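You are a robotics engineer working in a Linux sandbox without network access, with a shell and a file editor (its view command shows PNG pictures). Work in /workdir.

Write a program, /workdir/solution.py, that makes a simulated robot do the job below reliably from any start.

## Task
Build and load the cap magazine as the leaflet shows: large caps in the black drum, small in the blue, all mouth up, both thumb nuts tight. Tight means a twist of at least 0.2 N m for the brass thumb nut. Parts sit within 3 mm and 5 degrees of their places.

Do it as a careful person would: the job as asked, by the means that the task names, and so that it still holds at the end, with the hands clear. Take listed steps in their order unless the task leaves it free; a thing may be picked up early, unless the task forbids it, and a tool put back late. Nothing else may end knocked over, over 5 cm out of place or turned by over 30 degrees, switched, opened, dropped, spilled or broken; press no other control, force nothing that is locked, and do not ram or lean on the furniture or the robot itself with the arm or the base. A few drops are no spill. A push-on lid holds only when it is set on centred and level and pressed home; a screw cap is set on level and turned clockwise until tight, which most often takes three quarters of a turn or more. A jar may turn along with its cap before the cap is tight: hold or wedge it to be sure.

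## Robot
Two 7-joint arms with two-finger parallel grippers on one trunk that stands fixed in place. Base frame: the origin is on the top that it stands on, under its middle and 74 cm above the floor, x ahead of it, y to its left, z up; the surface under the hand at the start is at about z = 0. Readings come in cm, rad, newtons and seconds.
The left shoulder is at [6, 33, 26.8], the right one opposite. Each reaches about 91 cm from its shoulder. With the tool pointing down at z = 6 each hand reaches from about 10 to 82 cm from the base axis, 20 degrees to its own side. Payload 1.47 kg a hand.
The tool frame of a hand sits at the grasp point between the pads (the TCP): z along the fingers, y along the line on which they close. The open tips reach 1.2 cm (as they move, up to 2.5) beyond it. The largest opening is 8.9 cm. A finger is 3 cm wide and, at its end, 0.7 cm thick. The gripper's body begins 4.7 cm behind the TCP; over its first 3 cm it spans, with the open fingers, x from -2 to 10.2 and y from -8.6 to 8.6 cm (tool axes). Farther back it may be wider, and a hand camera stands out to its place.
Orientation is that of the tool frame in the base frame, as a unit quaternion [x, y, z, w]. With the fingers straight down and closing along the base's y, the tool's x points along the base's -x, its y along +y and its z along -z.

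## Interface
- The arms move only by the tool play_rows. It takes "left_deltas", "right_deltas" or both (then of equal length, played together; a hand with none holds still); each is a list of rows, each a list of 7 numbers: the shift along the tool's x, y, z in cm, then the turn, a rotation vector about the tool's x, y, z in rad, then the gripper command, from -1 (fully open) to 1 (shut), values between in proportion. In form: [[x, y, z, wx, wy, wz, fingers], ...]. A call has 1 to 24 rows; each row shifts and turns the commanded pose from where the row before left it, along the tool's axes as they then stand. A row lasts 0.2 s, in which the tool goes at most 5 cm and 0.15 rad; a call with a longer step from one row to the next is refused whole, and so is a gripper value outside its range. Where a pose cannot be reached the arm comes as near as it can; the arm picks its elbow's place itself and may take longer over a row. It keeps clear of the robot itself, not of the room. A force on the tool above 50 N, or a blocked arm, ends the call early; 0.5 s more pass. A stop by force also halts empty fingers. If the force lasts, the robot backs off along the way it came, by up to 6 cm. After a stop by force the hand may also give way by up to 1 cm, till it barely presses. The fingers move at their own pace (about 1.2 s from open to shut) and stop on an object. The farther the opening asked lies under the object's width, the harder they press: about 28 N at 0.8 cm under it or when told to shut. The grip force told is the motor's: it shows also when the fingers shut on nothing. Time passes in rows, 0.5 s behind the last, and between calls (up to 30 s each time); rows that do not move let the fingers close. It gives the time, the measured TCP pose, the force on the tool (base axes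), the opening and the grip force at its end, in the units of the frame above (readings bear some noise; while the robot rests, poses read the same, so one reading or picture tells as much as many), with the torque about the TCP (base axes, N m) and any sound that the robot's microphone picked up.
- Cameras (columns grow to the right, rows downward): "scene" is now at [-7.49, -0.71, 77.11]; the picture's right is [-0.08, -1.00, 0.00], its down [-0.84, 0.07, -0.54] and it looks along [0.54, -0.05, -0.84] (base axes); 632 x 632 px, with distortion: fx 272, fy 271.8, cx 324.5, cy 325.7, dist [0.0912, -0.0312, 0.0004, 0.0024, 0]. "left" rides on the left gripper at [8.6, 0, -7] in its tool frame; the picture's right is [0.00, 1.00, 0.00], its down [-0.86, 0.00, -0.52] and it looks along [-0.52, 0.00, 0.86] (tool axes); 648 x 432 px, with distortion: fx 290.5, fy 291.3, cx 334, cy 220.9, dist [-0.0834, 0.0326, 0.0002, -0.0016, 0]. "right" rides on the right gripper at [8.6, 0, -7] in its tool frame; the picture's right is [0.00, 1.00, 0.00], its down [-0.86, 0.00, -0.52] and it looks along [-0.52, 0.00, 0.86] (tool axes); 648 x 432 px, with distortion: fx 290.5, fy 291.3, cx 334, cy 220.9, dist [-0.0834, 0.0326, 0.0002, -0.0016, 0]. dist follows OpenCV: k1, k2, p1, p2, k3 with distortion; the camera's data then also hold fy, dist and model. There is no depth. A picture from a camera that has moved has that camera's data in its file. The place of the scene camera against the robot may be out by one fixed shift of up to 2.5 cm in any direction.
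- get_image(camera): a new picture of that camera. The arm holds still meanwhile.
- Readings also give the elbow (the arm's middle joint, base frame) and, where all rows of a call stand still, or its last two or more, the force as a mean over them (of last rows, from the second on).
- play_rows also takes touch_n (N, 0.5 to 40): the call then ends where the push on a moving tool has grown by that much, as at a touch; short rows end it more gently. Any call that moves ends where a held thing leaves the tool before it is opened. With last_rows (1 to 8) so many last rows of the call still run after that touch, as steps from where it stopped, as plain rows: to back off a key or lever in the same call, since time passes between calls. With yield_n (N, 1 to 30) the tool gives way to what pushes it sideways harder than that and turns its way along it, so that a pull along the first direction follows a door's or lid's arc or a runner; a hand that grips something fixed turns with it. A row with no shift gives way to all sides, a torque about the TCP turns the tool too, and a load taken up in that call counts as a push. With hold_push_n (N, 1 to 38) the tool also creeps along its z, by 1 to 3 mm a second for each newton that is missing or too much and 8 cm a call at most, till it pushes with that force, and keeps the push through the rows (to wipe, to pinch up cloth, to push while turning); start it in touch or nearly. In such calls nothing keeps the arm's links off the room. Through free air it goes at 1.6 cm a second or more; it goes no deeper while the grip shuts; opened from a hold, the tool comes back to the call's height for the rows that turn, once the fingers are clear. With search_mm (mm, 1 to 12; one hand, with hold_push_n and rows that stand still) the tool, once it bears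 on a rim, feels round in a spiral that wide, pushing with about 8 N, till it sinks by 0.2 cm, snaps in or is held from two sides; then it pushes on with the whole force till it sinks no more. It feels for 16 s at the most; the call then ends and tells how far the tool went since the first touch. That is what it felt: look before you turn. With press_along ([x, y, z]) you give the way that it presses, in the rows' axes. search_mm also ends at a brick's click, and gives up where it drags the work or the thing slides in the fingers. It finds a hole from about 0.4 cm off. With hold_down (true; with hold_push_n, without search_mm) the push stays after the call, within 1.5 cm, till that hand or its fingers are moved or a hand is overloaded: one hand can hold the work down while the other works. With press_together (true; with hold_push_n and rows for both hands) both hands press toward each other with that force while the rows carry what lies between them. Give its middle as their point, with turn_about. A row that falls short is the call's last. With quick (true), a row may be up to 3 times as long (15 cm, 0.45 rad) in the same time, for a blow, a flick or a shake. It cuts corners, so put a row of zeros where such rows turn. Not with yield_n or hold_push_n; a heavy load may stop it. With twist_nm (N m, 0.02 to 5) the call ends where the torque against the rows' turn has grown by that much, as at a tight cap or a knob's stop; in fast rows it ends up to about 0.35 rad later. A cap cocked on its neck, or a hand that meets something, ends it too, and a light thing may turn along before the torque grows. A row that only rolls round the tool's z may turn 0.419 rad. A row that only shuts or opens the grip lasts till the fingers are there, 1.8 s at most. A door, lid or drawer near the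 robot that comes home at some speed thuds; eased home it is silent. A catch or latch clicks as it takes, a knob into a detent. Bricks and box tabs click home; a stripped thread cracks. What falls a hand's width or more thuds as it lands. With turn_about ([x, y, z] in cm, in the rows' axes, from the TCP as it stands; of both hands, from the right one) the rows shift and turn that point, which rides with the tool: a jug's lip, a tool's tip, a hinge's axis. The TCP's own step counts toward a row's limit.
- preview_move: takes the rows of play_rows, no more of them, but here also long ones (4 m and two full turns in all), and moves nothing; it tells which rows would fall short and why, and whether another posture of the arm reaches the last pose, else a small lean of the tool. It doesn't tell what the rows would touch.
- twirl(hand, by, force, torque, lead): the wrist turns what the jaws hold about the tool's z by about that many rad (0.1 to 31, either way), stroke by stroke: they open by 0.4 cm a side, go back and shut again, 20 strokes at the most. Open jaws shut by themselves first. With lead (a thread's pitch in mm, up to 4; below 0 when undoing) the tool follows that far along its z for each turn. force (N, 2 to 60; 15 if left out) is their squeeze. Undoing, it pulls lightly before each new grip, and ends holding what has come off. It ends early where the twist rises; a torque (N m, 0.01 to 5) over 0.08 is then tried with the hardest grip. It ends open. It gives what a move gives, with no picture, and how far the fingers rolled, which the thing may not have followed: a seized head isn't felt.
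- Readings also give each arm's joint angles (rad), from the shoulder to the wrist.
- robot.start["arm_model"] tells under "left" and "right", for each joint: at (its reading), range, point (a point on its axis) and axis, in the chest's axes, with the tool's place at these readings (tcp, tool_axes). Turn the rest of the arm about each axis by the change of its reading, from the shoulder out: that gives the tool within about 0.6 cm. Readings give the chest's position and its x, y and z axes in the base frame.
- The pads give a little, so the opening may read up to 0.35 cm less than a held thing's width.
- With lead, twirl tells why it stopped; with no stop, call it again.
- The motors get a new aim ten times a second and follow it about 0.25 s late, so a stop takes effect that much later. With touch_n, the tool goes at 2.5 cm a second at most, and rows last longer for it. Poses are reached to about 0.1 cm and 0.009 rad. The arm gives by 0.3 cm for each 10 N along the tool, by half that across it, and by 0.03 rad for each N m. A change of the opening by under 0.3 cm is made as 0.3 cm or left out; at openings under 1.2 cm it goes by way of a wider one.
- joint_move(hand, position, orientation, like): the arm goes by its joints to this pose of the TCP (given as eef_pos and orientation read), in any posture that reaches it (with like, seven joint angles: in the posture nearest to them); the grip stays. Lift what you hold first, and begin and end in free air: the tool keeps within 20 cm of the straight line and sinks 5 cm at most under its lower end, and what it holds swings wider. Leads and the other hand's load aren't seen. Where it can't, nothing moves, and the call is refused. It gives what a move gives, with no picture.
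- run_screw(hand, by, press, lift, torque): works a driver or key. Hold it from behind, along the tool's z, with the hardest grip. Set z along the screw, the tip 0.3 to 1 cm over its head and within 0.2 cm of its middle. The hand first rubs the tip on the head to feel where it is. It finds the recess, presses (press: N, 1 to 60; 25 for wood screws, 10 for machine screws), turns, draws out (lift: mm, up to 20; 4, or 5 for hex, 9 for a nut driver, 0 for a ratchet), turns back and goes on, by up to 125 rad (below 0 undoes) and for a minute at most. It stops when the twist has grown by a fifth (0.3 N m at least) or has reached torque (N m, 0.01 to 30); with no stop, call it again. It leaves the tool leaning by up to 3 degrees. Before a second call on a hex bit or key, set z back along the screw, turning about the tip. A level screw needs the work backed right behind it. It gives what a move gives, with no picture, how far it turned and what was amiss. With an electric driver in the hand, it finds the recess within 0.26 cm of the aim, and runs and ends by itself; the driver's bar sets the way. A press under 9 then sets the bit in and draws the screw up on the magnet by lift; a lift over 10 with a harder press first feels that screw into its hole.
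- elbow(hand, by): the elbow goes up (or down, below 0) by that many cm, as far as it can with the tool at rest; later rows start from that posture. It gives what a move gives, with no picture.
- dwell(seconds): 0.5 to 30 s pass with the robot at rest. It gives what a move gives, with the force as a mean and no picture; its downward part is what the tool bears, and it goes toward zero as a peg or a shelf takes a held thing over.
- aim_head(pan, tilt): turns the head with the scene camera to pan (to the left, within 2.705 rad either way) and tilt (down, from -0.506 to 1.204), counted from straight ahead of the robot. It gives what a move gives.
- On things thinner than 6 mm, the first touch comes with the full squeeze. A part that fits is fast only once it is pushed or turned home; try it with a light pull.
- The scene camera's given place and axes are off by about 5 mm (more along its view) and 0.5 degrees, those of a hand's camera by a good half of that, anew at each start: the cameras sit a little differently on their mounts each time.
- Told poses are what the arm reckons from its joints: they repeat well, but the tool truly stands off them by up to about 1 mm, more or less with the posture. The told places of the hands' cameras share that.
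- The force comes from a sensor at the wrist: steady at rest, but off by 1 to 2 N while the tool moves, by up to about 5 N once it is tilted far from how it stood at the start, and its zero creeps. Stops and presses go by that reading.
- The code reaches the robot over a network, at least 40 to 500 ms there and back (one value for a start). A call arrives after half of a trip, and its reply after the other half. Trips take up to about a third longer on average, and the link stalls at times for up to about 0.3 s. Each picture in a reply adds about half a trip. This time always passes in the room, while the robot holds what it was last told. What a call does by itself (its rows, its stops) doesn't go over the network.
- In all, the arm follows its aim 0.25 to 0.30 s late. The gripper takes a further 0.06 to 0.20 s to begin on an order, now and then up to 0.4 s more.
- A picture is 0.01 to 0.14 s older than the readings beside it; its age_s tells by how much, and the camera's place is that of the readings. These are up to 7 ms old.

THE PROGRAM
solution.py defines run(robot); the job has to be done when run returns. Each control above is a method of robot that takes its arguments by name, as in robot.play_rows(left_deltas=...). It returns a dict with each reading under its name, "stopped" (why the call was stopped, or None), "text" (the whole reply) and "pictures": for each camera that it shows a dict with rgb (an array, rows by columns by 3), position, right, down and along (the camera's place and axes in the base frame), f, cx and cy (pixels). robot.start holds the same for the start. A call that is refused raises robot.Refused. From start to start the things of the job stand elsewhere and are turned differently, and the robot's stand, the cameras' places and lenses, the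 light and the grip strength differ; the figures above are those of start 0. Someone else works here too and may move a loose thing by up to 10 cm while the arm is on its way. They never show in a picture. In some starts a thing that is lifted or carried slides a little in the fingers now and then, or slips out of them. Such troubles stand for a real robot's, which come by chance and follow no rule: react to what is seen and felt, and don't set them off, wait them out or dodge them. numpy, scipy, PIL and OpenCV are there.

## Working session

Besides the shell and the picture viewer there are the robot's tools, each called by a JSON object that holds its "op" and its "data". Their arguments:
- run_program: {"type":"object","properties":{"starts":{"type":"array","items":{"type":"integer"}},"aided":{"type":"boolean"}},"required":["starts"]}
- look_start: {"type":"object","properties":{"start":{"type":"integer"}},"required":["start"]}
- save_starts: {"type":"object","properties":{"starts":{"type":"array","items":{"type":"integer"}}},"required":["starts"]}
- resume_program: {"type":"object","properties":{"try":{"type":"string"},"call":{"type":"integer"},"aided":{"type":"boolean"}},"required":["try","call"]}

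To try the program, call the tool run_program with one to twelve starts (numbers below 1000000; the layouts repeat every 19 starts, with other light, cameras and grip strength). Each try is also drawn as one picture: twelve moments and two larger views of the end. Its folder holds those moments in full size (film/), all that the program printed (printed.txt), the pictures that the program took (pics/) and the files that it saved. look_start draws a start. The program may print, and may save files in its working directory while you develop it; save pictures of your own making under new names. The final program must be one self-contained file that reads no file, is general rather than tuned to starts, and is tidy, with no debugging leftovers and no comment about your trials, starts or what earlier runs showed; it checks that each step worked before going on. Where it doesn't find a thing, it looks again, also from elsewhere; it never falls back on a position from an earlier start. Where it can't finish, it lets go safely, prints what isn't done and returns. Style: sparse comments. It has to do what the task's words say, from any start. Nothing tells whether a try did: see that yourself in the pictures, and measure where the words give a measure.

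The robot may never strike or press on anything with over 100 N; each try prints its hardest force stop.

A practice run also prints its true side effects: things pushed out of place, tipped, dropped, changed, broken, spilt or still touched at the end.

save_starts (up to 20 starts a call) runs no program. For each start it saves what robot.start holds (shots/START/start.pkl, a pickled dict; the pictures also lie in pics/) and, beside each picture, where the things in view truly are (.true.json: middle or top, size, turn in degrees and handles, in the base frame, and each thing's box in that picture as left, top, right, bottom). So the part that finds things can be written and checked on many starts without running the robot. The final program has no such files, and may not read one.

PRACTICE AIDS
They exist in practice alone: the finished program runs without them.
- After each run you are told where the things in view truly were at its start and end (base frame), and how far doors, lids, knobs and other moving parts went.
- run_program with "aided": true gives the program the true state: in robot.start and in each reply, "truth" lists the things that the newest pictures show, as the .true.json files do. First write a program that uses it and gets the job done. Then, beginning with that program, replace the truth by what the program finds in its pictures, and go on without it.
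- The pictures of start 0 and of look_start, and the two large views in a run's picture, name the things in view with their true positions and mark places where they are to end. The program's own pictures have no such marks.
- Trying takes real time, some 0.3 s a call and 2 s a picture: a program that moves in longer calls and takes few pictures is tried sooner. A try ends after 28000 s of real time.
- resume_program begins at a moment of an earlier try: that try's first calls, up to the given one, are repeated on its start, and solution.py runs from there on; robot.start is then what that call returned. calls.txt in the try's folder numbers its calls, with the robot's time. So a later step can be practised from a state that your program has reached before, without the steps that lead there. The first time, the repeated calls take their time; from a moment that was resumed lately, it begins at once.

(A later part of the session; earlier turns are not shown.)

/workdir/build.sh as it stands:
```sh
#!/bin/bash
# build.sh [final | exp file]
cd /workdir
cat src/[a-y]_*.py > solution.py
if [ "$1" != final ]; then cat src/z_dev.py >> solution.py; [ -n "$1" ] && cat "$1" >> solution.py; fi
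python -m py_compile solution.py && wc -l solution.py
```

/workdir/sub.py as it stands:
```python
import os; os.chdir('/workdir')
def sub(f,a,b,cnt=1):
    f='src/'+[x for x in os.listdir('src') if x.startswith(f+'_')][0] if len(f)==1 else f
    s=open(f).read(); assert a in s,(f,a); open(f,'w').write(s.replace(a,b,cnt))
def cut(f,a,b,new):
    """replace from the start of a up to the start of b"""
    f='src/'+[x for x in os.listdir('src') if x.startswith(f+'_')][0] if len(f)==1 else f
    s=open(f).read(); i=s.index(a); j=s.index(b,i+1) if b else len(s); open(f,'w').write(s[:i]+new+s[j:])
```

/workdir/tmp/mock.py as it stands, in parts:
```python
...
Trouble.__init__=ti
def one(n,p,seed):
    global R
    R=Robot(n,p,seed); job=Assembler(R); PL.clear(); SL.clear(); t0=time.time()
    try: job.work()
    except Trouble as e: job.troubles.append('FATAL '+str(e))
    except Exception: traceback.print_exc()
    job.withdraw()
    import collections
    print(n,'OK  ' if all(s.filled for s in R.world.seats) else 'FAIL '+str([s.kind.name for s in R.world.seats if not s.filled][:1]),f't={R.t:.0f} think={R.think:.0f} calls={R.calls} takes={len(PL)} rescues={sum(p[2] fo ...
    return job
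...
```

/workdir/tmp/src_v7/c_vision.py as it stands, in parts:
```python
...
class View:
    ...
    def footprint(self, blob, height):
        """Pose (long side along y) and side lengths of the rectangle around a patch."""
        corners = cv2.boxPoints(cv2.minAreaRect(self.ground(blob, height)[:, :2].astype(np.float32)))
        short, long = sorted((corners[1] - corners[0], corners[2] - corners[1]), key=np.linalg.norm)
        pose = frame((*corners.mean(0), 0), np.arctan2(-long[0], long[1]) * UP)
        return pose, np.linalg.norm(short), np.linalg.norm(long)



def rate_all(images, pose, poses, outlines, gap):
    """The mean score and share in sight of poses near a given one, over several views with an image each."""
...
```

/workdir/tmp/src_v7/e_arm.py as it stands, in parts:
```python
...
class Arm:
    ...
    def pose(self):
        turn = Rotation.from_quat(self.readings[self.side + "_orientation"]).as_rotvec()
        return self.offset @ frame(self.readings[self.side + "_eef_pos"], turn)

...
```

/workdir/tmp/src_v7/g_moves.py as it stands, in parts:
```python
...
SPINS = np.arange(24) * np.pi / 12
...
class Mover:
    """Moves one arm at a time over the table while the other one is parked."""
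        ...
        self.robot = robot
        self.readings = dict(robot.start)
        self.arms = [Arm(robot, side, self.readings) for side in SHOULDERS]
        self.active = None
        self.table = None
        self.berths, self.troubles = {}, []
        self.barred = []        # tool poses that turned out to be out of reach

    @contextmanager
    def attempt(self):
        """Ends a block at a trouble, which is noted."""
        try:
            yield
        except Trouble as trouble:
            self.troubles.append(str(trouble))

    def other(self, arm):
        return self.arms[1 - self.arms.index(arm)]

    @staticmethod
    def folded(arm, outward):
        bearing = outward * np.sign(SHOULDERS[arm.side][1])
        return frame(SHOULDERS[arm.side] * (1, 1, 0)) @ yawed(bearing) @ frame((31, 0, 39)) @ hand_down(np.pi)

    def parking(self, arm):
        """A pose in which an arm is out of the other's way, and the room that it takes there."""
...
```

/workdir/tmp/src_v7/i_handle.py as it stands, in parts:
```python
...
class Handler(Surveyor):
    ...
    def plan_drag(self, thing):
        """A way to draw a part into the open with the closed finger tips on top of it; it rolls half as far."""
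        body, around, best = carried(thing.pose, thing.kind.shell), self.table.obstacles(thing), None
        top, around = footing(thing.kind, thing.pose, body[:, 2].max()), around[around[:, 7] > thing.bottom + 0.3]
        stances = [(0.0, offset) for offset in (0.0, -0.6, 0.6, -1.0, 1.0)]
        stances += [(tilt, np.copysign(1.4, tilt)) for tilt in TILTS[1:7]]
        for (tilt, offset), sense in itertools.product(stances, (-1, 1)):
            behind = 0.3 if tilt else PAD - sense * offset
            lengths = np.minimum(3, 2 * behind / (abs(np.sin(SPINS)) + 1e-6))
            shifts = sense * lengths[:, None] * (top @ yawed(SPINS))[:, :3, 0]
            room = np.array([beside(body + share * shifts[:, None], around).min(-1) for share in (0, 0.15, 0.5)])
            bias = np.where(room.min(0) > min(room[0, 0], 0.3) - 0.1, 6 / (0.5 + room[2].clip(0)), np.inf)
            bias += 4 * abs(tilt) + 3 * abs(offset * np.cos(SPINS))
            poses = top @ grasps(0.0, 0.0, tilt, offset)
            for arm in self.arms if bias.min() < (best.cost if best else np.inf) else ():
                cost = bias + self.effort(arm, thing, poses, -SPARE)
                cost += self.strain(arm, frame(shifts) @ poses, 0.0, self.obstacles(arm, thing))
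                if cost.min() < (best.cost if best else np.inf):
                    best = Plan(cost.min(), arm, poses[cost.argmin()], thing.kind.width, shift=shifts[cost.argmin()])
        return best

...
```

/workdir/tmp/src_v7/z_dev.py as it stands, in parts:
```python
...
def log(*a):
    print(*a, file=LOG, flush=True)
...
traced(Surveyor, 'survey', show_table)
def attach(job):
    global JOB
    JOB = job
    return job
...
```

View /workdir/tmp/a.png

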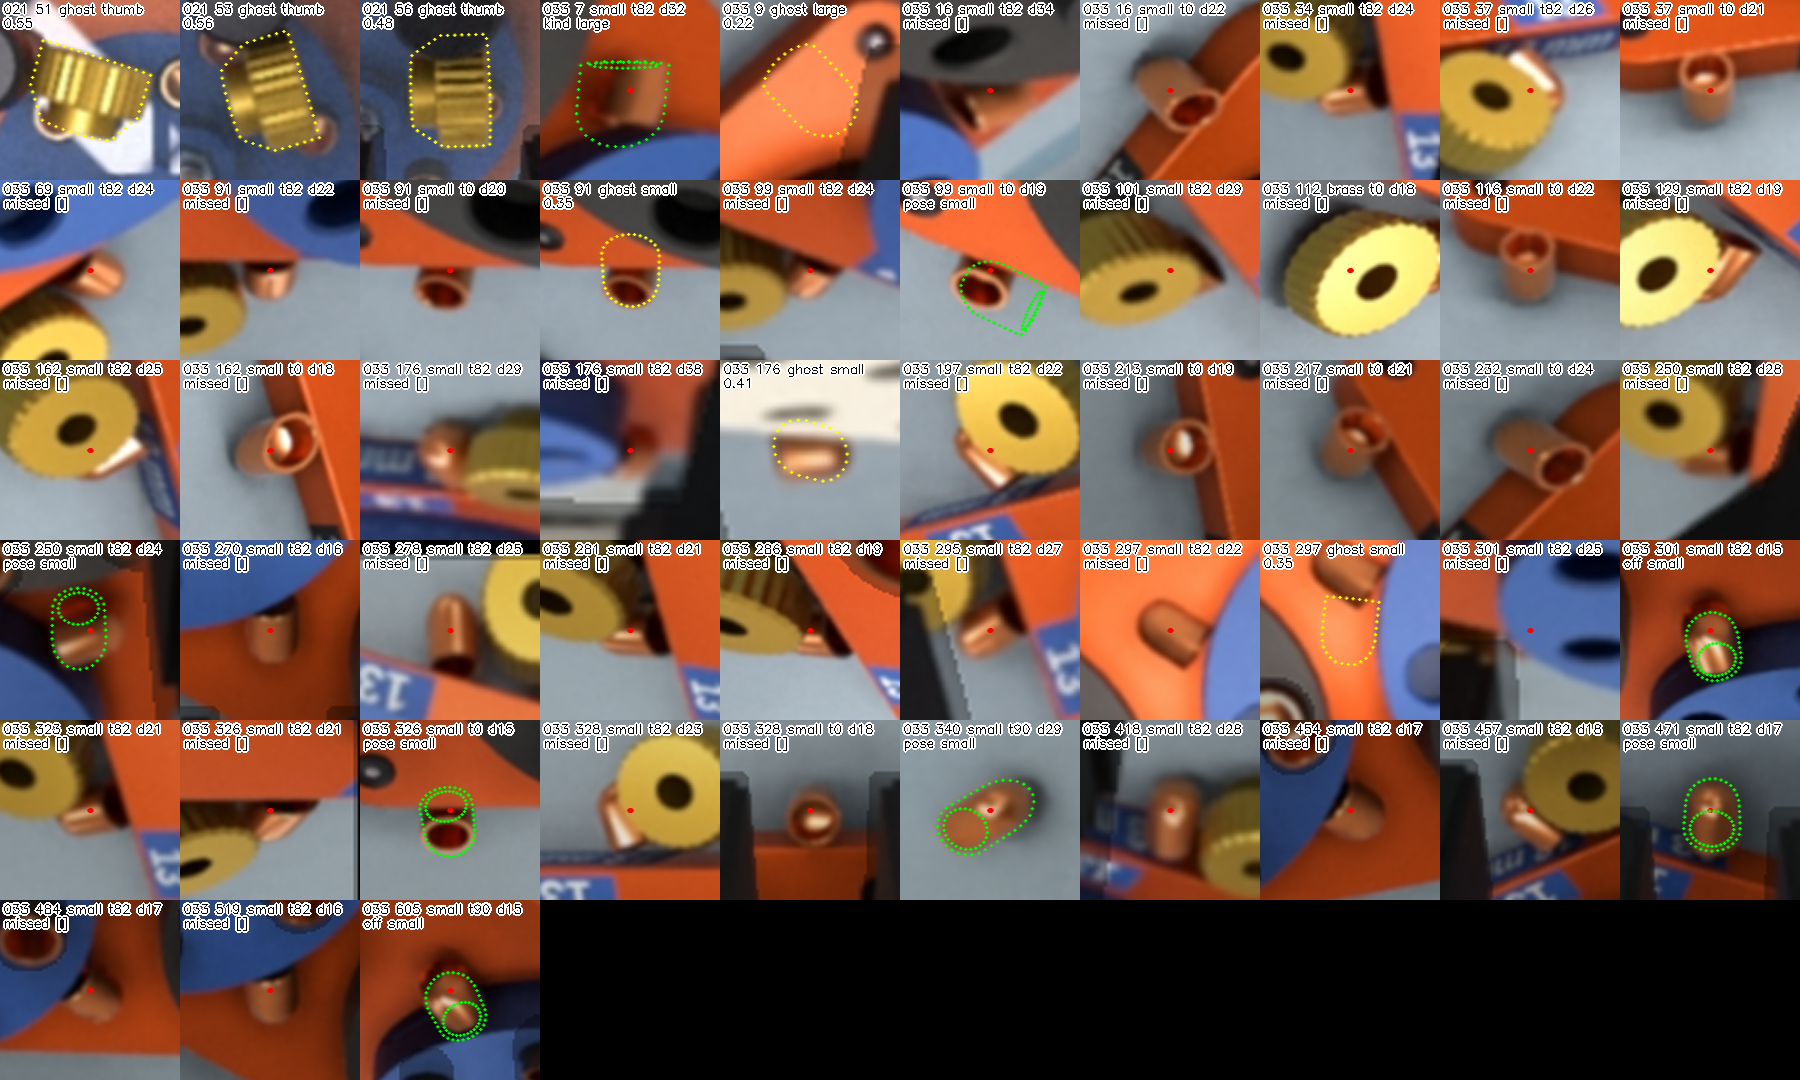

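```bash
cd /workdir && python - <<'EOF'
from sub import *
sub('i','''            bias += 4 * abs(tilt) + 3 * abs(offset * np.cos(SPINS))
''','''            bias += 4 * abs(tilt) + 3 * (abs(offset) + (abs(thing.pose[2, 2]) < 0.5)) * abs(np.cos(SPINS))
''')
sub('g','''        """Ends a block at a trouble, which is noted."""
        try:
            yield
        except Trouble as trouble:
''','''        """Ends a block at a trouble, or at readings that make no sense, and notes why."""
        try:
            yield
        except (Trouble, LookupError, ValueError, cv2.error) as trouble:
''')
sub('c','''np.linalg.norm(long)



def rate_all''','''np.linalg.norm(long)


def rate_all''')
sub('z','''def attach(job):''','''@contextmanager
def _attempt(self):
    try:
        yield
    except Trouble as trouble:
        self.troubles.append(str(trouble))
    except (LookupError, ValueError, cv2.error) as trouble:
        log('  BUG', traceback.format_exc()); self.troubles.append('BUG ' + str(trouble))
Mover.attempt = _attempt
def attach(job):''')
EOF
sed -i 's/^def one(n,p,seed):/import contextlib\n@contextlib.contextmanager\ndef _att(self):\n    try: yield\n    except Trouble as t: self.troubles.append(str(t))\nMover.attempt=_att\ndef one(n,p,seed):/' tmp/mock.py
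timeout 500 python -u tmp/mock.py 5,12 0.1 3; ./build.sh
```

```text
5 OK   t=849 think=28 calls=360 takes=21 rescues=2 slant=2.2 maxcost=9.2 {} [] drops 2
12 OK   t=771 think=32 calls=324 takes=19 rescues=1 slant=2.2 maxcost=13.5 {} ['COLLISION -0.51 right at [42.93 -0.44  7.9 ]'] drops 1
2078 solution.py
```

```bash
cd /workdir && timeout 500 python -u tmp/mock.py 12 0.1 3 v | grep -B6 -A4 COLLISION | cut -c1-150
```

```text
t=286 take small cap [ 45.42 -25.12   0.8 ] left cost 0.9 tilt 0 
   trouble: joint_move was refused: no way
t=315 take small cap [  2.64 -24.42   0.8 ] right cost 13.5 tilt 40 RESCUE 1.3
t=340 take small cap [ 10.95 -16.94   0.8 ] right cost 2.3 tilt 23 
t=396 take cover [42.93 -0.44  1.55] right cost 0.1 tilt 0 
   DROP cover [42.82 -1.4   1.55]
COLLISION -0.51 right at [42.93 -0.44  7.9 ]
   trouble: the held thing left the tool
   trouble: joint_move was refused: no way
   trouble: joint_move was refused: no way
t=456 take cover [42.82 -1.4   1.55] right cost 0.1 tilt 0 
t=474 take thumb nut [ 35.16 -33.72   0.9 ] right cost 0.3 tilt 0 
t=622 take thumb nut [12.64 -7.58  0.9 ] right cost 3.3 tilt 0 
12 OK   t=771 think=32 calls=324 takes=19 rescues=1 slant=2.2 maxcost=13.5 {} ['COLLISION -0.51 right at [42.93 -0.44  7.9 ]'] drops 1
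```

{"op": "run_program", "data": {"starts": [88,89,39,91,40,44,49,52,76,84], "aided": true}}

```text
start 88: the program ran to its end; ended at 1040 s after 411 calls; force stops 0; side effects: none; picture: runs/034_start88/film.png
truly, at the start (base frame, cm): black drum middle [18.6, 2.7, 1.3], turned -165.0 degrees; large weld cap middle [36.5, 17.0, 1.0], turned 145.0 degrees; large weld cap middle [33.9, 20.4, 1.0], turned -92.0 degrees; large weld cap middle [41.4, 14.0, 1.0], turned -40.0 degrees; large weld cap middle [0.5, 12.3, 1.0], turned -100.0 degrees; large weld cap middle [6.7, 10.6, 1.0], turned 108.0 degrees; large weld cap middle [24.2, 29.9, 1.0], turned -32.0 degrees; blue drum middle [36.3, -22.0, 1.3], turned -83.0 degrees; small weld cap middle [19.3, -9.6, 0.8], turned -67.0 degrees; small weld cap middle [17.9, -5.9, 0.8], turned -175.0 degrees; small weld cap middle [21.5, -16.0, 0.8], turned 177.0 degrees; small weld cap middle [17.9, -13.5, 0.8], turned 100.0 degrees; small weld cap middle [45.5, -25.2, 0.8], turned -6.0 degrees; small weld cap middle [2.6, -24.5, 0.8], turned 125.0 degrees; clear cover middle [42.9, -0.5, 1.6], turned -97.0 degrees; brass thumb nut middle [12.6, -7.7, 0.9], turned -63.0 degrees
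truly, at the end (base frame, cm): black drum middle [30.0, 2.6, 2.7], turned 149.0 degrees; large weld cap middle [33.1, 0.7, 2.7], turned 141.0 degrees; large weld cap middle [26.8, 0.8, 2.7], turned -92.0 degrees; large weld cap middle [30.0, -1.0, 2.7], turned -36.0 degrees; large weld cap middle [26.8, 4.4, 2.7], turned -121.0 degrees; large weld cap middle [33.1, 4.3, 2.7], turned 148.0 degrees; large weld cap middle [30.1, 6.2, 2.7], turned -89.0 degrees; blue drum middle [30.0, -8.6, 2.7], turned -29.0 degrees; small weld cap middle [30.0, -12.2, 2.7], turned 158.0 degrees; clear cover middle [30.0, -3.0, 5.6], turned -90.0 degrees; brass thumb nut middle [30.0, -8.6, 5.5], turned -113.0 degrees; brass thumb nut middle [30.0, 2.6, 5.5], turned 141.0 degrees
The magazine is built and loaded, and both thumb nuts are tight.
t 1039.7 troubles {'slip': 2, 'the small cap is not where it was': 1, 'the small cap is too near the robot': 1}

start 89: the program ran to its end; ended at 843 s after 309 calls; force stops 0; side effects: none; picture: runs/034_start89/film.png
truly, at the start (base frame, cm): black drum middle [71.5, -15.4, 1.3], turned -26.0 degrees; large weld cap middle [75.5, 21.6, 1.0], turned 26.0 degrees; large weld cap middle [81.7, -0.9, 1.0], turned 142.0 degrees; large weld cap middle [83.3, 20.4, 1.0], turned -82.0 degrees; large weld cap middle [62.4, 12.9, 1.0], turned -169.0 degrees; large weld cap middle [71.5, -0.7, 1.0], turned -151.0 degrees; large weld cap middle [61.2, 20.0, 1.0], turned -9.0 degrees; blue drum middle [29.0, 24.9, 1.3], turned -88.0 degrees; small weld cap middle [45.0, 10.6, 0.8], turned 56.0 degrees; small weld cap middle [18.9, 6.3, 0.8], turned 48.0 degrees; small weld cap middle [41.1, 10.8, 0.8], turned -49.0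 degrees; small weld cap middle [62.0, 7.1, 0.8], turned -126.0 degrees; small weld cap middle [36.4, -16.2, 0.8], turned 11.0 degrees; small weld cap middle [45.1, 16.0, 0.8], turned -175.0 degrees; clear cover middle [52.2, -16.4, 1.6], turned 178.0 degrees; brass thumb nut middle [67.6, 18.8, 0.9], turned 22.0 degrees
truly, at the end (base frame, cm): black drum middle [57.6, 0.0, 2.7], turned 0.0 degrees; large weld cap middle [59.4, -3.2, 2.7], turned 15.0 degrees; large weld cap middle [61.2, 0.0, 2.7], turned -176.0 degrees; large weld cap middle [59.4, 3.1, 2.7], turned -55.0 degrees; large weld cap middle [55.8, 3.1, 2.7], turned -176.0 degrees; large weld cap middle [54.0, 0.0, 2.7], turned -151.0 degrees; large weld cap middle [55.8, -3.2, 2.7], turned -21.0 degrees; blue drum middle [46.4, 0.0, 2.7], turned -121.0 degrees; small weld cap middle [48.2, -3.1, 2.7], turned 38.0 degrees; small weld cap middle [44.7, 3.1, 2.7], turned 78.0 degrees; small weld cap middle [50.0, 0.0, 2.7], turned -51.0 degrees; small weld cap middle [42.8, 0.1, 2.7], turned -63.0 degrees; small weld cap middle [48.2, 3.1, 2.7], turned 30.0 degrees; small weld cap middle [44.5, -3.1, 2.7], turned 172.0 degrees; clear cover middle [52.0, 0.0, 5.6], turned -180.0 degrees; brass thumb nut middle [46.4, 0.0, 5.5], turned -29.0 degrees
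The magazine is built and loaded, and both thumb nuts are tight.
t 843.0 troubles {'slip': 1, 'the small cap is not where it was': 1}

start 39: the program ran to its end; ended at 1018 s after 420 calls; force stops 0; side effects: none; picture: runs/034_start39/film.png
truly, at the start (base frame, cm): black drum middle [40.3, 3.1, 1.3], turned -160.0 degrees; large weld cap middle [11.3, -13.5, 1.0], turned -154.0 degrees; large weld cap middle [37.2, 15.5, 1.0], turned 147.0 degrees; large weld cap middle [7.6, 8.4, 1.0], turned -51.0 degrees; large weld cap middle [12.5, 6.9, 1.0], turned -94.0 degrees; large weld cap middle [30.8, 0.4, 1.0], turned 36.0 degrees; large weld cap middle [26.5, -35.7, 1.0], turned 41.0 degrees; blue drum middle [46.9, -37.0, 1.3], turned -84.0 degrees; small weld cap middle [21.8, -32.8, 0.8], turned -49.0 degrees; small weld cap middle [17.5, -15.3, 0.8], turned 179.0 degrees; small weld cap middle [28.5, -31.6, 0.8], turned 154.0 degrees; small weld cap middle [18.1, -28.4, 0.8], turned -137.0 degrees; small weld cap middle [39.0, -34.8, 0.8], turned 129.0 degrees; clear cover middle [44.6, -17.6, 1.6], turned -95.0 degrees; brass thumb nut middle [16.4, -11.0, 0.9], turned 1.0 degrees; small cap holder middle [22.1, -44.6, 0.7], turned -87.0 degrees
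truly, at the end (base frame, cm): black drum middle [30.0, -12.4, 2.7], turned -150.0 degrees; large weld cap middle [26.9, -14.1, 2.7], turned 173.0 degrees; large weld cap middle [33.1, -10.5, 2.7], turned 135.0 degrees; large weld cap middle [30.0, -8.8, 2.7], turned -119.0 degrees; large weld cap middle [26.9, -10.6, 2.7], turned -134.0 degrees; large weld cap middle [33.1, -14.1, 2.7], turned 15.0 degrees; large weld cap middle [30.0, -16.0, 2.7], turned 84.0 degrees; blue drum middle [30.0, -23.6, 2.7], turned -28.0 degrees; small weld cap middle [26.8, -21.9, 2.7], turned -52.0 degrees; small weld cap middle [29.9, -20.0, 2.7], turned 107.0 degrees; small weld cap middle [27.0, -25.5, 2.7], turned -91.0 degrees; small weld cap middle [30.1, -27.2, 2.7], turned 135.0 degrees; small weld cap middle [33.2, -25.3, 2.7], turned -165.0 degrees; small weld cap middle [33.1, -21.6, 2.7], turned 155.0 degrees; clear cover middle [30.0, -18.0, 5.6], turned -90.0 degrees; brass thumb nut middle [30.0, -12.4, 5.5], turned -53.0 degrees
The magazine is built and loaded, and both thumb nuts are tight.
t 1017.9 troubles {'the black drum is not where it was': 1, 'the small cap is not where it was': 1}

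start 91: the program ran to its end; ended at 846 s after 317 calls; force stops 0; side effects: none; picture: runs/034_start91/film.png
truly, at the start (base frame, cm): black drum middle [45.1, 22.5, 1.3], turned 141.0 degrees; large weld cap middle [29.2, 32.1, 1.0], turned 118.0 degrees; large weld cap middle [22.8, 7.1, 1.0], turned -164.0 degrees; large weld cap middle [15.7, 28.5, 1.0], turned -122.0 degrees; large weld cap middle [5.8, 12.2, 1.0], turned -101.0 degrees; large weld cap middle [18.3, 3.9, 1.0], turned 95.0 degrees; large weld cap middle [10.6, -3.6, 1.0], turned 159.0 degrees; blue drum middle [46.1, -32.2, 1.3], turned -157.0 degrees; small weld cap middle [11.4, -15.6, 0.8], turned 89.0 degrees; small weld cap middle [35.8, -19.1, 0.8], turned -72.0 degrees; small weld cap middle [10.1, -25.0, 0.8], turned -92.0 degrees; small weld cap middle [36.8, -34.0, 0.8], turned 152.0 degrees; small weld cap middle [16.5, -25.9, 0.8], turned 84.0 degrees; small weld cap middle [15.5, -16.9, 0.8], turned -109.0 degrees; clear cover middle [43.9, -4.3, 1.6], turned -76.0 degrees; brass thumb nut middle [21.0, -13.0, 0.9], turned -31.0 degrees
truly, at the end (base frame, cm): black drum middle [30.0, 2.6, 2.7], turned 90.0 degrees; large weld cap middle [30.0, 6.2, 2.7], turned 135.0 degrees; large weld cap middle [26.9, 4.3, 2.7], turned -134.0 degrees; large weld cap middle [30.0, -1.0, 2.7], turned 135.0 degrees; large weld cap middle [26.9, 0.7, 2.7], turned 157.0 degrees; blue drum middle [30.0, -8.6, 2.7], turned -89.0 degrees; small weld cap middle [29.9, -5.0, 2.7], turned -69.0 degrees; small weld cap middle [26.9, -6.8, 2.7], turned -142.0 degrees; clear cover middle [29.9, -3.0, 5.6], turned -90.0 degrees; brass thumb nut middle [30.0, 2.6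, 5.5], turned -53.0 degrees; brass thumb nut middle [30.0, -8.6, 5.5], turned 9.0 degrees
The magazine is built and loaded, and both thumb nuts are tight.
t 846.4 troubles {}

start 40: the program ran to its end; ended at 795 s after 344 calls; force stops 0; side effects: none; picture: runs/034_start40/film.png
truly, at the start (base frame, cm): black drum middle [45.6, 9.0, 1.3], turned 180.0 degrees; large weld cap middle [22.7, -5.8, 1.0], turned 1.0 degrees; large weld cap middle [45.2, 20.8, 1.0], turned 128.0 degrees; large weld cap middle [37.1, 17.0, 1.0], turned 123.0 degrees; large weld cap middle [35.7, 5.9, 1.0], turned 34.0 degrees; large weld cap middle [14.2, 15.5, 1.0], turned -175.0 degrees; large weld cap middle [14.5, -12.1, 1.0], turned -38.0 degrees; blue drum middle [43.9, -44.3, 1.3], turned 82.0 degrees; small weld cap middle [43.2, -33.1, 0.8], turned -118.0 degrees; small weld cap middle [28.3, -26.9, 0.8], turned -121.0 degrees; small weld cap middle [48.4, -29.0, 0.8], turned -54.0 degrees; small weld cap middle [27.0, -6.8, 0.8], turned 82.0 degrees; small weld cap middle [20.5, -19.1, 0.8], turned -38.0 degrees; small weld cap middle [11.0, -20.7, 0.8], turned -103.0 degrees; clear cover middle [50.6, -11.4, 1.6], turned -102.0 degrees; brass thumb nut middle [22.0, -26.1, 0.9], turned -112.0 degrees
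truly, at the end (base frame, cm): black drum middle [35.0, -7.4, 2.7], turned 150.0 degrees; large weld cap middle [35.0, -11.1, 2.7], turned -30.0 degrees; large weld cap middle [31.9, -5.7, 2.7], turned 110.0 degrees; large weld cap middle [38.2, -5.6, 2.7], turned 104.0 degrees; large weld cap middle [38.1, -9.2, 2.7], turned 14.0 degrees; large weld cap middle [35.0, -3.8, 2.7], turned 143.0 degrees; large weld cap middle [31.9, -9.2, 2.7], turned -70.0 degrees; blue drum middle [35.0, -18.6, 2.7], turned 150.0 degrees; small weld cap middle [38.1, -20.4, 2.7], turned -103.0 degrees; small weld cap middle [31.9, -16.8, 2.7], turned 179.0 degrees; small weld cap middle [31.9, -20.4, 2.7], turned -30.0 degrees; small weld cap middle [35.1, -15.0, 2.7], turned 11.0 degrees; small weld cap middle [38.2, -16.9, 2.7], turned -56.0 degrees; small weld cap middle [35.0, -22.2, 2.7], turned -86.0 degrees; clear cover middle [35.0, -13.0, 5.6], turned -90.0 degrees; brass thumb nut middle [35.0, -7.4, 5.5], turned -76.0 degrees
The magazine is built and loaded, and both thumb nuts are tight.
t 794.6 troubles {'the black drum is not where it was': 2}

start 44: the program ran to its end; ended at 797 s after 305 calls; force stops 0; side effects: none; picture: runs/034_start44/film.png
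truly, at the start (base frame, cm): black drum middle [47.2, 15.5, 1.3], turned -76.0 degrees; large weld cap middle [27.1, 4.7, 1.0], turned 58.0 degrees; large weld cap middle [35.8, 27.0, 1.0], turned -6.0 degrees; large weld cap middle [41.7, 7.0, 1.0], turned 76.0 degrees; large weld cap middle [23.6, -11.1, 1.0], turned 39.0 degrees; large weld cap middle [43.4, -0.3, 1.0], turned 91.0 degrees; blue drum middle [44.4, -30.7, 1.3], turned 161.0 degrees; small weld cap middle [42.5, -22.0, 0.8], turned 162.0 degrees; small weld cap middle [20.7, -27.7, 0.8], turned -35.0 degrees; small weld cap middle [48.8, -42.3, 0.8], turned -29.0 degrees; clear cover middle [51.7, -8.5, 1.6], turned -94.0 degrees; brass thumb nut middle [26.3, -18.5, 0.9], turned 46.0 degrees; brass thumb nut middle [17.1, -0.8, 0.9], turned 67.0 degrees; large cap holder middle [28.5, 14.5, 0.8], turned -90.0 degrees; small cap holder middle [28.5, -30.5, 0.7], turned -90.0 degrees; leaflet middle [71.2, -6.7, 13.3], turned -91.0 degrees
truly, at the end (base frame, cm): black drum middle [35.0, -2.4, 2.7], turned -87.0 degrees; large weld cap middle [31.8, -0.7, 2.7], turned 46.0 degrees; large weld cap middle [34.9, 1.2, 2.7], turned -110.0 degrees; large weld cap middle [38.0, -0.5, 2.7], turned -37.0 degrees; large weld cap middle [31.9, -4.4, 2.7], turned 76.0 degrees; large weld cap middle [35.1, -6.0, 2.7], turned 38.0 degrees; large weld cap middle [38.2, -4.1, 2.7], turned 48.0 degrees; blue drum middle [35.0, -13.6, 2.7], turned -150.0 degrees; small weld cap middle [38.1, -11.8, 2.7], turned -119.0 degrees; small weld cap middle [38.1, -15.4, 2.7], turned -30.0 degrees; small weld cap middle [31.8, -11.8, 2.7], turned -1.0 degrees; small weld cap middle [35.0, -17.2, 2.7], turned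 17.0 degrees; small weld cap middle [35.0, -10.0, 2.7], turned -169.0 degrees; clear cover middle [35.0, -8.0, 5.6], turned -90.0 degrees; brass thumb nut middle [35.0, -2.4, 5.5], turned 38.0 degrees; brass thumb nut middle [35.0, -13.6, 5.5], turned 12.0 degrees
The magazine is built and loaded, and both thumb nuts are tight.
t 797.4 troubles {}

start 49: the program ran to its end; ended at 747 s after 327 calls; force stops 0; side effects: none; picture: runs/034_start49/film.png
truly, at the start (base frame, cm): black drum middle [47.9, 20.6, 1.3], turned -6.0 degrees; large weld cap middle [42.9, 11.7, 1.0], turned 11.0 degrees; large weld cap middle [20.4, 1.6, 1.0], turned -6.0 degrees; large weld cap middle [13.0, -2.8, 1.0], turned -96.0 degrees; large weld cap middle [20.0, 19.8, 1.0], turned -11.0 degrees; large weld cap middle [36.1, 22.2, 1.0], turned 180.0 degrees; large weld cap middle [20.7, 8.5, 1.0], turned 174.0 degrees; blue drum middle [51.9, -27.7, 1.3], turned -152.0 degrees; small weld cap middle [23.9, -16.4, 0.8], turned -146.0 degrees; small weld cap middle [26.8, 6.9, 0.8], turned 128.0 degrees; small weld cap middle [24.4, -12.0, 0.8], turned -24.0 degrees; small weld cap middle [14.7, -13.1, 0.8], turned -11.0 degrees; small weld cap middle [37.2, -25.0, 0.8], turned 143.0 degrees; small weld cap middle [25.8, -38.6, 0.8], turned -57.0 degrees; clear cover middle [49.5, -2.8, 1.6], turned -77.0 degrees; brass thumb nut middle [14.4, -19.9, 0.9], turned 108.0 degrees
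truly, at the end (base frame, cm): black drum middle [35.0, 2.6, 2.7], turned -29.0 degrees; large weld cap middle [38.1, 0.8, 2.7], turned 16.0 degrees; large weld cap middle [35.0, -1.0, 2.7], turned -30.0 degrees; large weld cap middle [34.9, 6.2, 2.7], turned -143.0 degrees; large weld cap middle [31.8, 4.4, 2.7], turned -75.0 degrees; large weld cap middle [38.0, 4.5, 2.7], turned 165.0 degrees; large weld cap middle [31.9, 0.8, 2.7], turned 170.0 degrees; blue drum middle [35.0, -8.6, 2.7], turned -90.0 degrees; small weld cap middle [31.9, -6.8, 2.7], turned -151.0 degrees; small weld cap middle [35.0, -5.0, 2.7], turned 48.0 degrees; small weld cap middle [38.2, -6.8, 2.7], turned -35.0 degrees; small weld cap middle [38.1, -10.4, 2.7], turned -67.0 degrees; small weld cap middle [31.9, -10.3, 2.7], turned 178.0 degrees; small weld cap middle [35.0, -12.2, 2.7], turned 36.0 degrees; clear cover middle [35.0, -3.0, 5.6], turned -90.0 degrees; brass thumb nut middle [35.0, -8.6, 5.5], turned 55.0 degrees
The magazine is built and loaded, and both thumb nuts are tight.
t 747.1 troubles {}

start 52: the program ran to its end; ended at 904 s after 310 calls; force stops 0; side effects: none; picture: runs/034_start52/film.png
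truly, at the start (base frame, cm): black drum middle [51.1, 15.8, 1.3], turned 174.0 degrees; large weld cap middle [16.4, 20.1, 1.0], turned 65.0 degrees; large weld cap middle [21.0, 10.3, 1.0], turned -106.0 degrees; large weld cap middle [26.8, 24.4, 1.0], turned 175.0 degrees; large weld cap middle [45.1, 7.5, 1.0], turned 101.0 degrees; large weld cap middle [19.6, -5.7, 1.0], turned 49.0 degrees; large weld cap middle [20.0, 3.6, 1.0], turned 71.0 degrees; blue drum middle [46.6, -29.0, 1.3], turned -23.0 degrees; small weld cap middle [35.8, -28.0, 0.8], turned 76.0 degrees; small weld cap middle [11.9, -15.4, 0.8], turned -158.0 degrees; small weld cap middle [30.4, -39.0, 0.8], turned 50.0 degrees; small weld cap middle [22.6, -0.6, 0.8], turned 62.0 degrees; small weld cap middle [41.0, -41.6, 0.8], turned 151.0 degrees; small weld cap middle [21.7, -23.8, 0.8], turned -144.0 degrees; clear cover middle [49.4, -7.0, 1.6], turned -95.0 degrees; brass thumb nut middle [40.3, 10.3, 0.9], turned -152.0 degrees
truly, at the end (base frame, cm): black drum middle [35.0, -2.4, 2.7], turned 151.0 degrees; large weld cap middle [34.9, 1.2, 2.7], turned 22.0 degrees; large weld cap middle [38.1, -0.5, 2.7], turned -123.0 degrees; large weld cap middle [31.8, -0.6, 2.7], turned 142.0 degrees; large weld cap middle [38.1, -4.2, 2.7], turned 108.0 degrees; large weld cap middle [35.1, -6.0, 2.7], turned 20.0 degrees; large weld cap middle [31.9, -4.3, 2.7], turned 46.0 degrees; blue drum middle [35.0, -13.6, 2.7], turned 29.0 degrees; small weld cap middle [38.1, -11.8, 2.7], turned 106.0 degrees; small weld cap middle [38.1, -15.4, 2.7], turned -97.0 degrees; small weld cap middle [31.8, -15.3, 2.7], turned 85.0 degrees; small weld cap middle [35.0, -10.0, 2.7], turned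 29.0 degrees; small weld cap middle [35.0, -17.2, 2.7], turned -165.0 degrees; small weld cap middle [31.9, -11.8, 2.7], turned -153.0 degrees; clear cover middle [35.0, -8.0, 5.6], turned -90.0 degrees; brass thumb nut middle [35.0, -13.6, 5.5], turned 171.0 degrees
The magazine is built and loaded, and both thumb nuts are tight.
t 903.3 troubles {}

start 76: the program ran to its end; ended at 785 s after 316 calls; force stops 0; side effects: none; picture: runs/034_start76/film.png
truly, at the start (base frame, cm): black drum middle [20.9, 11.2, 1.3], turned 180.0 degrees; large weld cap middle [45.6, -10.1, 1.0], turned 92.0 degrees; large weld cap middle [22.3, -18.4, 1.0], turned 61.0 degrees; large weld cap middle [41.0, -10.7, 1.0], turned 107.0 degrees; large weld cap middle [13.6, -8.8, 1.0], turned -150.0 degrees; large weld cap middle [22.8, 0.7, 1.0], turned 150.0 degrees; large weld cap middle [53.1, -11.1, 1.0], turned 135.0 degrees; blue drum middle [71.7, 5.2, 1.3], turned 169.0 degrees; small weld cap middle [65.4, -21.9, 0.8], turned 71.0 degrees; small weld cap middle [83.1, 1.7, 0.8], turned 136.0 degrees; small weld cap middle [45.0, -16.3, 0.8], turned -31.0 degrees; small weld cap middle [66.0, -15.6, 0.8], turned -120.0 degrees; small weld cap middle [81.7, -7.4, 0.8], turned 152.0 degrees; small weld cap middle [72.1, -26.7, 0.8], turned 96.0 degrees; clear cover middle [47.7, 14.0, 1.6], turned 8.0 degrees; brass thumb nut middle [36.5, -14.4, 0.9], turned -91.0 degrees
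truly, at the end (base frame, cm): black drum middle [42.4, 0.0, 2.7], turned -180.0 degrees; large weld cap middle [44.3, 3.1, 2.7], turned 104.0 degrees; large weld cap middle [40.6, -3.1, 2.7], turned 92.0 degrees; large weld cap middle [44.2, -3.1, 2.7], turned 104.0 degrees; large weld cap middle [38.8, 0.0, 2.7], turned -135.0 degrees; large weld cap middle [40.6, 3.1, 2.7], turned 165.0 degrees; large weld cap middle [46.0, 0.0, 2.7], turned 134.0 degrees; blue drum middle [53.6, 0.0, 2.7], turned -180.0 degrees; small weld cap middle [51.9, -3.1, 2.7], turned 90.0 degrees; small weld cap middle [57.2, 0.0, 2.7], turned 164.0 degrees; small weld cap middle [50.0, 0.0, 2.7], turned -16.0 degrees; small weld cap middle [51.8, 3.1, 2.7], turned -45.0 degrees; small weld cap middle [55.5, -3.1, 2.7], turned 109.0 degrees; small weld cap middle [55.4, 3.1, 2.7], turned 121.0 degrees; clear cover middle [48.0, 0.0, 5.6], turned 0.0 degrees; brass thumb nut middle [42.4, 0.0, 5.5], turned -97.0 degrees
The magazine is built and loaded, and both thumb nuts are tight.
t 784.9 troubles {'the black drum is not where it was': 1}

start 84: the program ran to its end; ended at 825 s after 359 calls; force stops 0; side effects: none; picture: runs/034_start84/film.png
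truly, at the start (base frame, cm): black drum middle [29.5, 19.1, 1.3], turned 121.0 degrees; large weld cap middle [44.6, -10.7, 1.0], turned -9.0 degrees; large weld cap middle [44.6, 11.2, 1.0], turned 166.0 degrees; large weld cap middle [58.1, -17.4, 1.0], turned 80.0 degrees; large weld cap middle [52.9, -12.6, 1.0], turned -16.0 degrees; large weld cap middle [41.2, 5.2, 1.0], turned -168.0 degrees; large weld cap middle [31.7, -22.2, 1.0], turned -127.0 degrees; blue drum middle [80.1, 10.0, 1.3], turned -159.0 degrees; small weld cap middle [51.6, -7.3, 0.8], turned -94.0 degrees; small weld cap middle [76.6, -20.3, 0.8], turned -81.0 degrees; small weld cap middle [66.1, -11.9, 0.8], turned -3.0 degrees; small weld cap middle [71.3, -14.1, 0.8], turned 52.0 degrees; small weld cap middle [73.8, -21.3, 0.8], turned 0.0 degrees; small weld cap middle [60.9, -13.6, 0.8], turned 10.0 degrees; clear cover middle [59.0, 12.3, 1.6], turned -4.0 degrees; brass thumb nut middle [66.1, -18.6, 0.9], turned -38.0 degrees
truly, at the end (base frame, cm): black drum middle [52.4, 0.0, 2.7], turned 120.0 degrees; large weld cap middle [54.2, 3.1, 2.7], turned 9.0 degrees; large weld cap middle [54.2, -3.2, 2.7], turned 152.0 degrees; large weld cap middle [50.7, 3.1, 2.7], turned 73.0 degrees; large weld cap middle [56.0, 0.0, 2.7], turned -14.0 degrees; large weld cap middle [50.6, -3.1, 2.7], turned -163.0 degrees; large weld cap middle [48.9, 0.0, 2.7], turned -91.0 degrees; blue drum middle [63.6, 0.0, 2.7], turned -120.0 degrees; small weld cap middle [67.3, 0.0, 2.7], turned -33.0 degrees; small weld cap middle [65.5, -3.1, 2.7], turned 1.0 degrees; small weld cap middle [61.8, 3.1, 2.7], turned 10.0 degrees; small weld cap middle [61.8, -3.1, 2.7], turned 64.0 degrees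; small weld cap middle [65.4, 3.2, 2.7], turned 31.0 degrees; small weld cap middle [60.0, 0.0, 2.7], turned 7.0 degrees; clear cover middle [58.0, 0.0, 5.6], turned 0.0 degrees; brass thumb nut middle [52.4, 0.0, 5.5], turned -46.0 degrees
The magazine is built and loaded, and both thumb nuts are tight.
t 824.8 troubles {}
```

```bash
cd /workdir && cat > tmp/summ.sh <<'EOF'
#!/bin/bash
# summ.sh RUN : end tilts, troubles, twirls
for r in runs/$1*; do echo "== $r"; 
grep "confirm" $r/log.txt | grep -v "\[\]$" | sed -e 's/.*\] \[/[/' | tr -d ', ' | tr '\n' ' ' | cut -c1-200; echo
grep "twirl" $r/log.txt | sed -e "s/.*q=\[[^,]*, [^,]*, \([^,]*\),.*rolled': \([-0-9]*\).*/q3=\1:\2/" | tr '\n' ' '; echo
grep "TROUBLE\|BUG\|steadied\|confirm False" $r/log.txt | cut -c1-130 | sed -e 's/steadied.*tilt/steadied/' | uniq -c
done
EOF
chmod +x tmp/summ.sh; tmp/summ.sh 034
```

```text
== runs/034_start39
[0000000000030000] [0000000000000000] [0000000000000000] [0000000000000000] 

q3=0.6:17 q3=1.2:19 q3=0.3:11 q3=0.6:4 q3=0.8:19 q3=0.8:18 q3=0.5:0 
      1   TROUBLE in examine: the black drum is not where it was
      1   TROUBLE in examine: the small cap is not where it was
      1   steadied 0
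      1   steadied 3
      1   steadied 0
== runs/034_start40
[0000000000000000] [0000000000000000] 

q3=0.8:18 q3=1.0:18 q3=0.5:0 q3=0.9:20 q3=0.6:17 
      2   TROUBLE in examine: the black drum is not where it was
      1   steadied 0
== runs/034_start44
[0000000000000000] [0000000000000000] 

q3=0.2:17 q3=0.2:18 q3=0.5:4 q3=0.4:19 q3=0.5:18 q3=0.3:0 
== runs/034_start49
[0000000000000000] [0000000000000000] 

q3=0.1:16 q3=0.1:18 q3=0.5:3 q3=0.4:18 q3=0.4:18 q3=0.4:1 
      2   steadied 0
== runs/034_start52
[0000000000000000] [0000000000000000] 

q3=0.2:17 q3=0.2:18 q3=0.3:2 q3=0.5:16 q3=0.5:18 q3=0.6:8 
      2   steadied 0
== runs/034_start76
[0000000000000000] [0000000000000000] 

q3=0.8:21 q3=1.0:18 q3=0.5:4 q3=0.7:17 q3=0.8:18 q3=-0.3:4 
      1   TROUBLE in examine: the black drum is not where it was
      1   steadied 0
== runs/034_start84
[0000000000009000] [0000000000005000] [0000000000000000] [0000000000000000] 

q3=-0.4:16 q3=-0.6:18 q3=-0.3:2 q3=-0.3:16 q3=-0.4:18 q3=0.3:3 
      1   steadied 9
      1   steadied 5
== runs/034_start88
[0000000000000000] [0000000000000000] 

q3=0.3:17 q3=0.3:18 q3=0.5:2 q3=0.5:18 q3=1.2:19 q3=0.7:1 
      1   TROUBLE in go: stopped in row 6 (right hand): the held thing left the tool; the commanded pose is now the measured one
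      1   TROUBLE in go: stopped in row 7 (right hand): the held thing left the tool; the commanded pose is now the measured one
      1   steadied 0
      1   TROUBLE in examine: the small cap is not where it was
      1   steadied 0
      1   TROUBLE in take: the small cap is too near the robot
      1   steadied 0
== runs/034_start89
[0000000000000000] [0000000000000000] 

q3=0.8:21 q3=0.3:16 q3=0.9:18 q3=0.9:18 q3=0.3:0 
      1   TROUBLE in go: stopped in row 7 (right hand): the held thing left the tool; the commanded pose is now the measured one
      1   TROUBLE in examine: the small cap is not where it was
      1   steadied 0
== runs/034_start91
[0000000000000000] [0000000000000000] 

q3=0.2:17 q3=0.3:18 q3=0.4:1 q3=0.6:16 q3=1.2:19 q3=0.9:1 
```

```bash
cd /workdir && for s in 39 40 76; do echo == $s; grep -v "^\[.*play_rows\|^\[.*joint_move" runs/034_start$s/log.txt | grep -m1 -B28 -A22 "black drum is not" | cut -c1-150 | grep -v "cap \[\|nut \[\|holder \["; done
```

```text
== 39
[22] picture right
  absorb: [1, 1, 1, 2, 2, 5, 6] odd [] unseen 633
[25] picture right
  absorb: [1, 1, 1, 2, 2, 6, 6] odd [] unseen 499
  leaflet [25.6  -5.97 -0.  ] yaw -4.5 tilt 0.0
    blue drum [ 46.98 -37.06   0.  ] yaw -0.0 tilt 0.0 0.62
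    cover [ 44.57 -17.61   0.  ] yaw 174.8 tilt 0.0 0.68
    black drum [40.42  3.08  0.  ] yaw -0.0 tilt 0.0 0.71
=== fill black drum [ 30.05 -12.4    1.4 ] yaw -0.1 tilt 0.0
  plan black drum [40.42  3.08  1.3 ] ('right', np.float64(0.37), '[40.42  3.08  3.99] yaw -45.0 tilt 0.0', '')
[28] picture right
  absorb: [1, 1, 1, 2, 2, 6, 6] odd [] unseen 471
  TROUBLE in examine: the black drum is not where it was
  plan black drum [44.56  7.27  1.3 ] ('right', np.float64(0.16), '[44.56  7.27  3.99] yaw -45.0 tilt 0.0', '')
[30] picture right
  absorb: [1, 1, 1, 2, 2, 6, 6] odd [] unseen 474
  examine black drum [46.    8.77  0.  ] yaw -9.0 tilt 0.0 0.73 moved 2.08 TRUE black drum d=[0.   0.03 0.  ] dyaw 0.0 tilt 0
  plan black drum [46.    8.77  1.3 ] ('right', np.float64(0.21), '[46.    8.77  3.99] yaw -39.0 tilt 0.0', '')
[32] preview every row is in reach
[37] picture right
  held black drum fit shift [-0.   -0.    0.12] -0.3 TRUE black drum d=[-0.03  0.03 -0.06] dyaw 0.3 tilt 0
[42] picture right
  confirm True ['TRUE black drum d=[-0.05  0.    0.  ] dyaw 0.1 tilt 0'] []
=== fill blue drum [ 30.04 -23.6    1.4 ] yaw -0.1 tilt 0.0
  plan blue drum [ 46.98 -37.06   1.3 ] ('right', np.float64(0.82), '[ 46.98 -37.06   3.99] yaw -75.0 tilt 0.0', '')
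[44] picture right
  absorb: [0, 1, 1, 2, 2, 6, 6] odd [] unseen 448
  examine blue drum [ 46.95 -37.12   0.  ] yaw 6.0 tilt 0.0 0.74 moved 0.07 TRUE blue drum d=[-0.05  0.12 -0.  ] dyaw -0.0 tilt 0
  plan blue drum [ 46.95 -37.12   1.3 ] ('right', np.float64(0.6), '[ 46.95 -37.12   3.99] yaw -69.0 tilt 0.0', '')
[46] preview every row is in reach
[51] picture right
  held blue drum fit shift [-0.    0.    0.05] -0.6 TRUE blue drum d=[ 0.01  0.07 -0.04] dyaw -1.0 tilt 0
[56] picture right
  confirm True ['TRUE blue drum d=[-0.04  0.    0.  ] dyaw 0.1 tilt 0'] []
== 40
  absorb: [1, 1, 1, 2, 2, 5, 6] odd [] unseen 861
  absorb: [1, 1, 1, 2, 2, 5, 6] odd [] unseen 850
[22] picture right
  absorb: [1, 1, 1, 2, 2, 6, 6] odd [] unseen 553
  leaflet [26.78 -3.53  0.  ] yaw -0.8 tilt 0.0
    blue drum [ 44.17 -44.44   0.  ] yaw -0.0 tilt 0.0 0.42
    cover [ 50.61 -11.36   0.  ] yaw 168.4 tilt 0.0 0.65
    black drum [45.54  9.07  0.  ] yaw -0.0 tilt 0.0 0.7
=== fill black drum [35.02 -7.41  1.4 ] yaw 0.3 tilt 0.0
  plan black drum [45.54  9.07  1.3 ] ('right', np.float64(0.35), '[45.54  9.07  3.99] yaw -15.0 tilt 0.0', '')
[25] picture right
  absorb: [1, 1, 1, 2, 2, 6, 6] odd [] unseen 524
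  TROUBLE in examine: the black drum is not where it was
  plan black drum [50.28 10.34  1.3 ] ('right', np.float64(0.1), '[50.28 10.34  3.99] yaw -15.0 tilt 0.0', '')
[27] picture right
  absorb: [1, 1, 1, 2, 2, 6, 6] odd [] unseen 535
  TROUBLE in examine: the black drum is not where it was
  plan black drum [54.84 11.64  1.3 ] ('right', np.float64(0.09), '[54.84 11.64  3.99] yaw -15.0 tilt 0.0', '')
[29] picture right
  absorb: [1, 1, 1, 2, 2, 6, 6] odd [] unseen 533
  examine black drum [54.84 11.55  0.  ] yaw -31.3 tilt 0.0 0.76 moved 0.08 TRUE black drum d=[-0.04 -0.05 -0.  ] dyaw -0.7 tilt 0
  plan black drum [54.84 11.55  1.3 ] ('right', np.float64(0.21), '[54.84 11.55  3.99] yaw -16.3 tilt 0.0', '')
[31] preview every row is in reach
[36] picture right
  held black drum fit shift [0.   0.   0.14] 0.3 TRUE black drum d=[-0.01 -0.11  0.01] dyaw -0.6 tilt 0
[42] picture right
  confirm True ['TRUE black drum d=[-0.02  0.01  0.  ] dyaw -1.3 tilt 0'] []
=== fill blue drum [ 35.08 -18.61   1.4 ] yaw 0.3 tilt 0.0
  plan blue drum [ 44.17 -44.44   1.3 ] ('right', np.float64(0.56), '[ 44.17 -44.44   3.99] yaw -105.0 tilt 0.0', '')
[44] picture right
  absorb: [0, 1, 1, 2, 2, 6, 6] odd [] unseen 452
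  examine blue drum [ 44.   -44.36   0.  ] yaw -7.4 tilt 0.0 0.75 moved 0.19 TRUE blue drum d=[-0.1   0.06  0.  ] dyaw -0.6 tilt 0
  plan blue drum [ 44.   -44.36   1.3 ] ('right', np.float64(0.33), '[ 44.   -44.36   3.99] yaw -97.4 tilt 0.0', '')
[46] preview every row is in reach
[51] picture right
== 76
[23] picture left
  absorb: [1, 1, 1, 2, 2, 6, 5] odd [] unseen 436
[25] picture left
  absorb: [1, 1, 1, 2, 2, 6, 6] odd [] unseen 317
  leaflet [24.88  7.82 -0.  ] yaw 3.0 tilt 0.0
    cover [47.63 13.86  0.  ] yaw 97.2 tilt 0.0 0.74
    black drum [20.93 11.03  0.  ] yaw -0.0 tilt 0.0 0.48
    blue drum [71.66  5.21  0.  ] yaw -0.0 tilt 0.0 0.57
=== fill black drum [42.42 -0.06  1.4 ] yaw 90.2 tilt 0.0
  plan black drum [20.93 11.03  1.3 ] ('left', np.float64(1.32), '[20.99 10.81  4.24] yaw 105.0 tilt 11.5', '')
[28] picture left
  absorb: [1, 1, 1, 2, 2, 6, 6] odd [] unseen 272
  TROUBLE in examine: the black drum is not where it was
  plan black drum [14.18  8.79  1.3 ] ('left', np.float64(1.75), '[14.25  8.67  4.38] yaw 120.0 tilt 22.9', '')
[30] picture left
  absorb: [1, 1, 1, 2, 2, 6, 6] odd [] unseen 258
  examine black drum [12.24  8.17  0.  ] yaw -28.7 tilt 0.0 0.74 moved 2.04 TRUE black drum d=[0.06 0.03 0.  ] dyaw -0.3 tilt 0
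  plan black drum [12.24  8.17  1.3 ] ('left', np.float64(1.77), '[12.35  8.11  4.38] yaw 151.3 tilt 22.9', '')
[32] preview every row is in reach
[37] picture left
  held black drum fit shift [-0.   -0.    0.14] 0.1 TRUE black drum d=[-0.03  0.02  0.01] dyaw -0.2 tilt 0
[42] picture left
  confirm True ['TRUE black drum d=[-0.02  0.06  0.  ] dyaw -0.2 tilt 0'] []
=== fill blue drum [53.62 -0.01  1.4 ] yaw 90.2 tilt 0.0
  plan blue drum [71.66  5.21  1.3 ] ('left', np.float64(1.3), '[71.43  5.27  4.24] yaw 165.0 tilt 11.5', '')
[46] picture left
  absorb: [0, 1, 1, 2, 2, 6, 6] odd [] unseen 254
  examine blue drum [71.69  5.19  0.  ] yaw 19.1 tilt 0.0 0.72 moved 0.04 TRUE blue drum d=[0.01 0.01 0.  ] dyaw -0.1 tilt 0
  plan blue drum [71.69  5.19  1.3 ] ('left', np.float64(1.04), '[71.46  5.24  4.24] yaw 169.1 tilt 11.5', '')
[48] preview every row is in reach
[53] picture left
  held blue drum fit shift [-0.   -0.   -0.01] -0.1 TRUE blue drum d=[-0.04  0.04 -0.01] dyaw -0.1 tilt 0
[58] picture left
  confirm True ['TRUE blue drum d=[-0.02  0.01  0.  ] dyaw -0.2 tilt 0'] []
```

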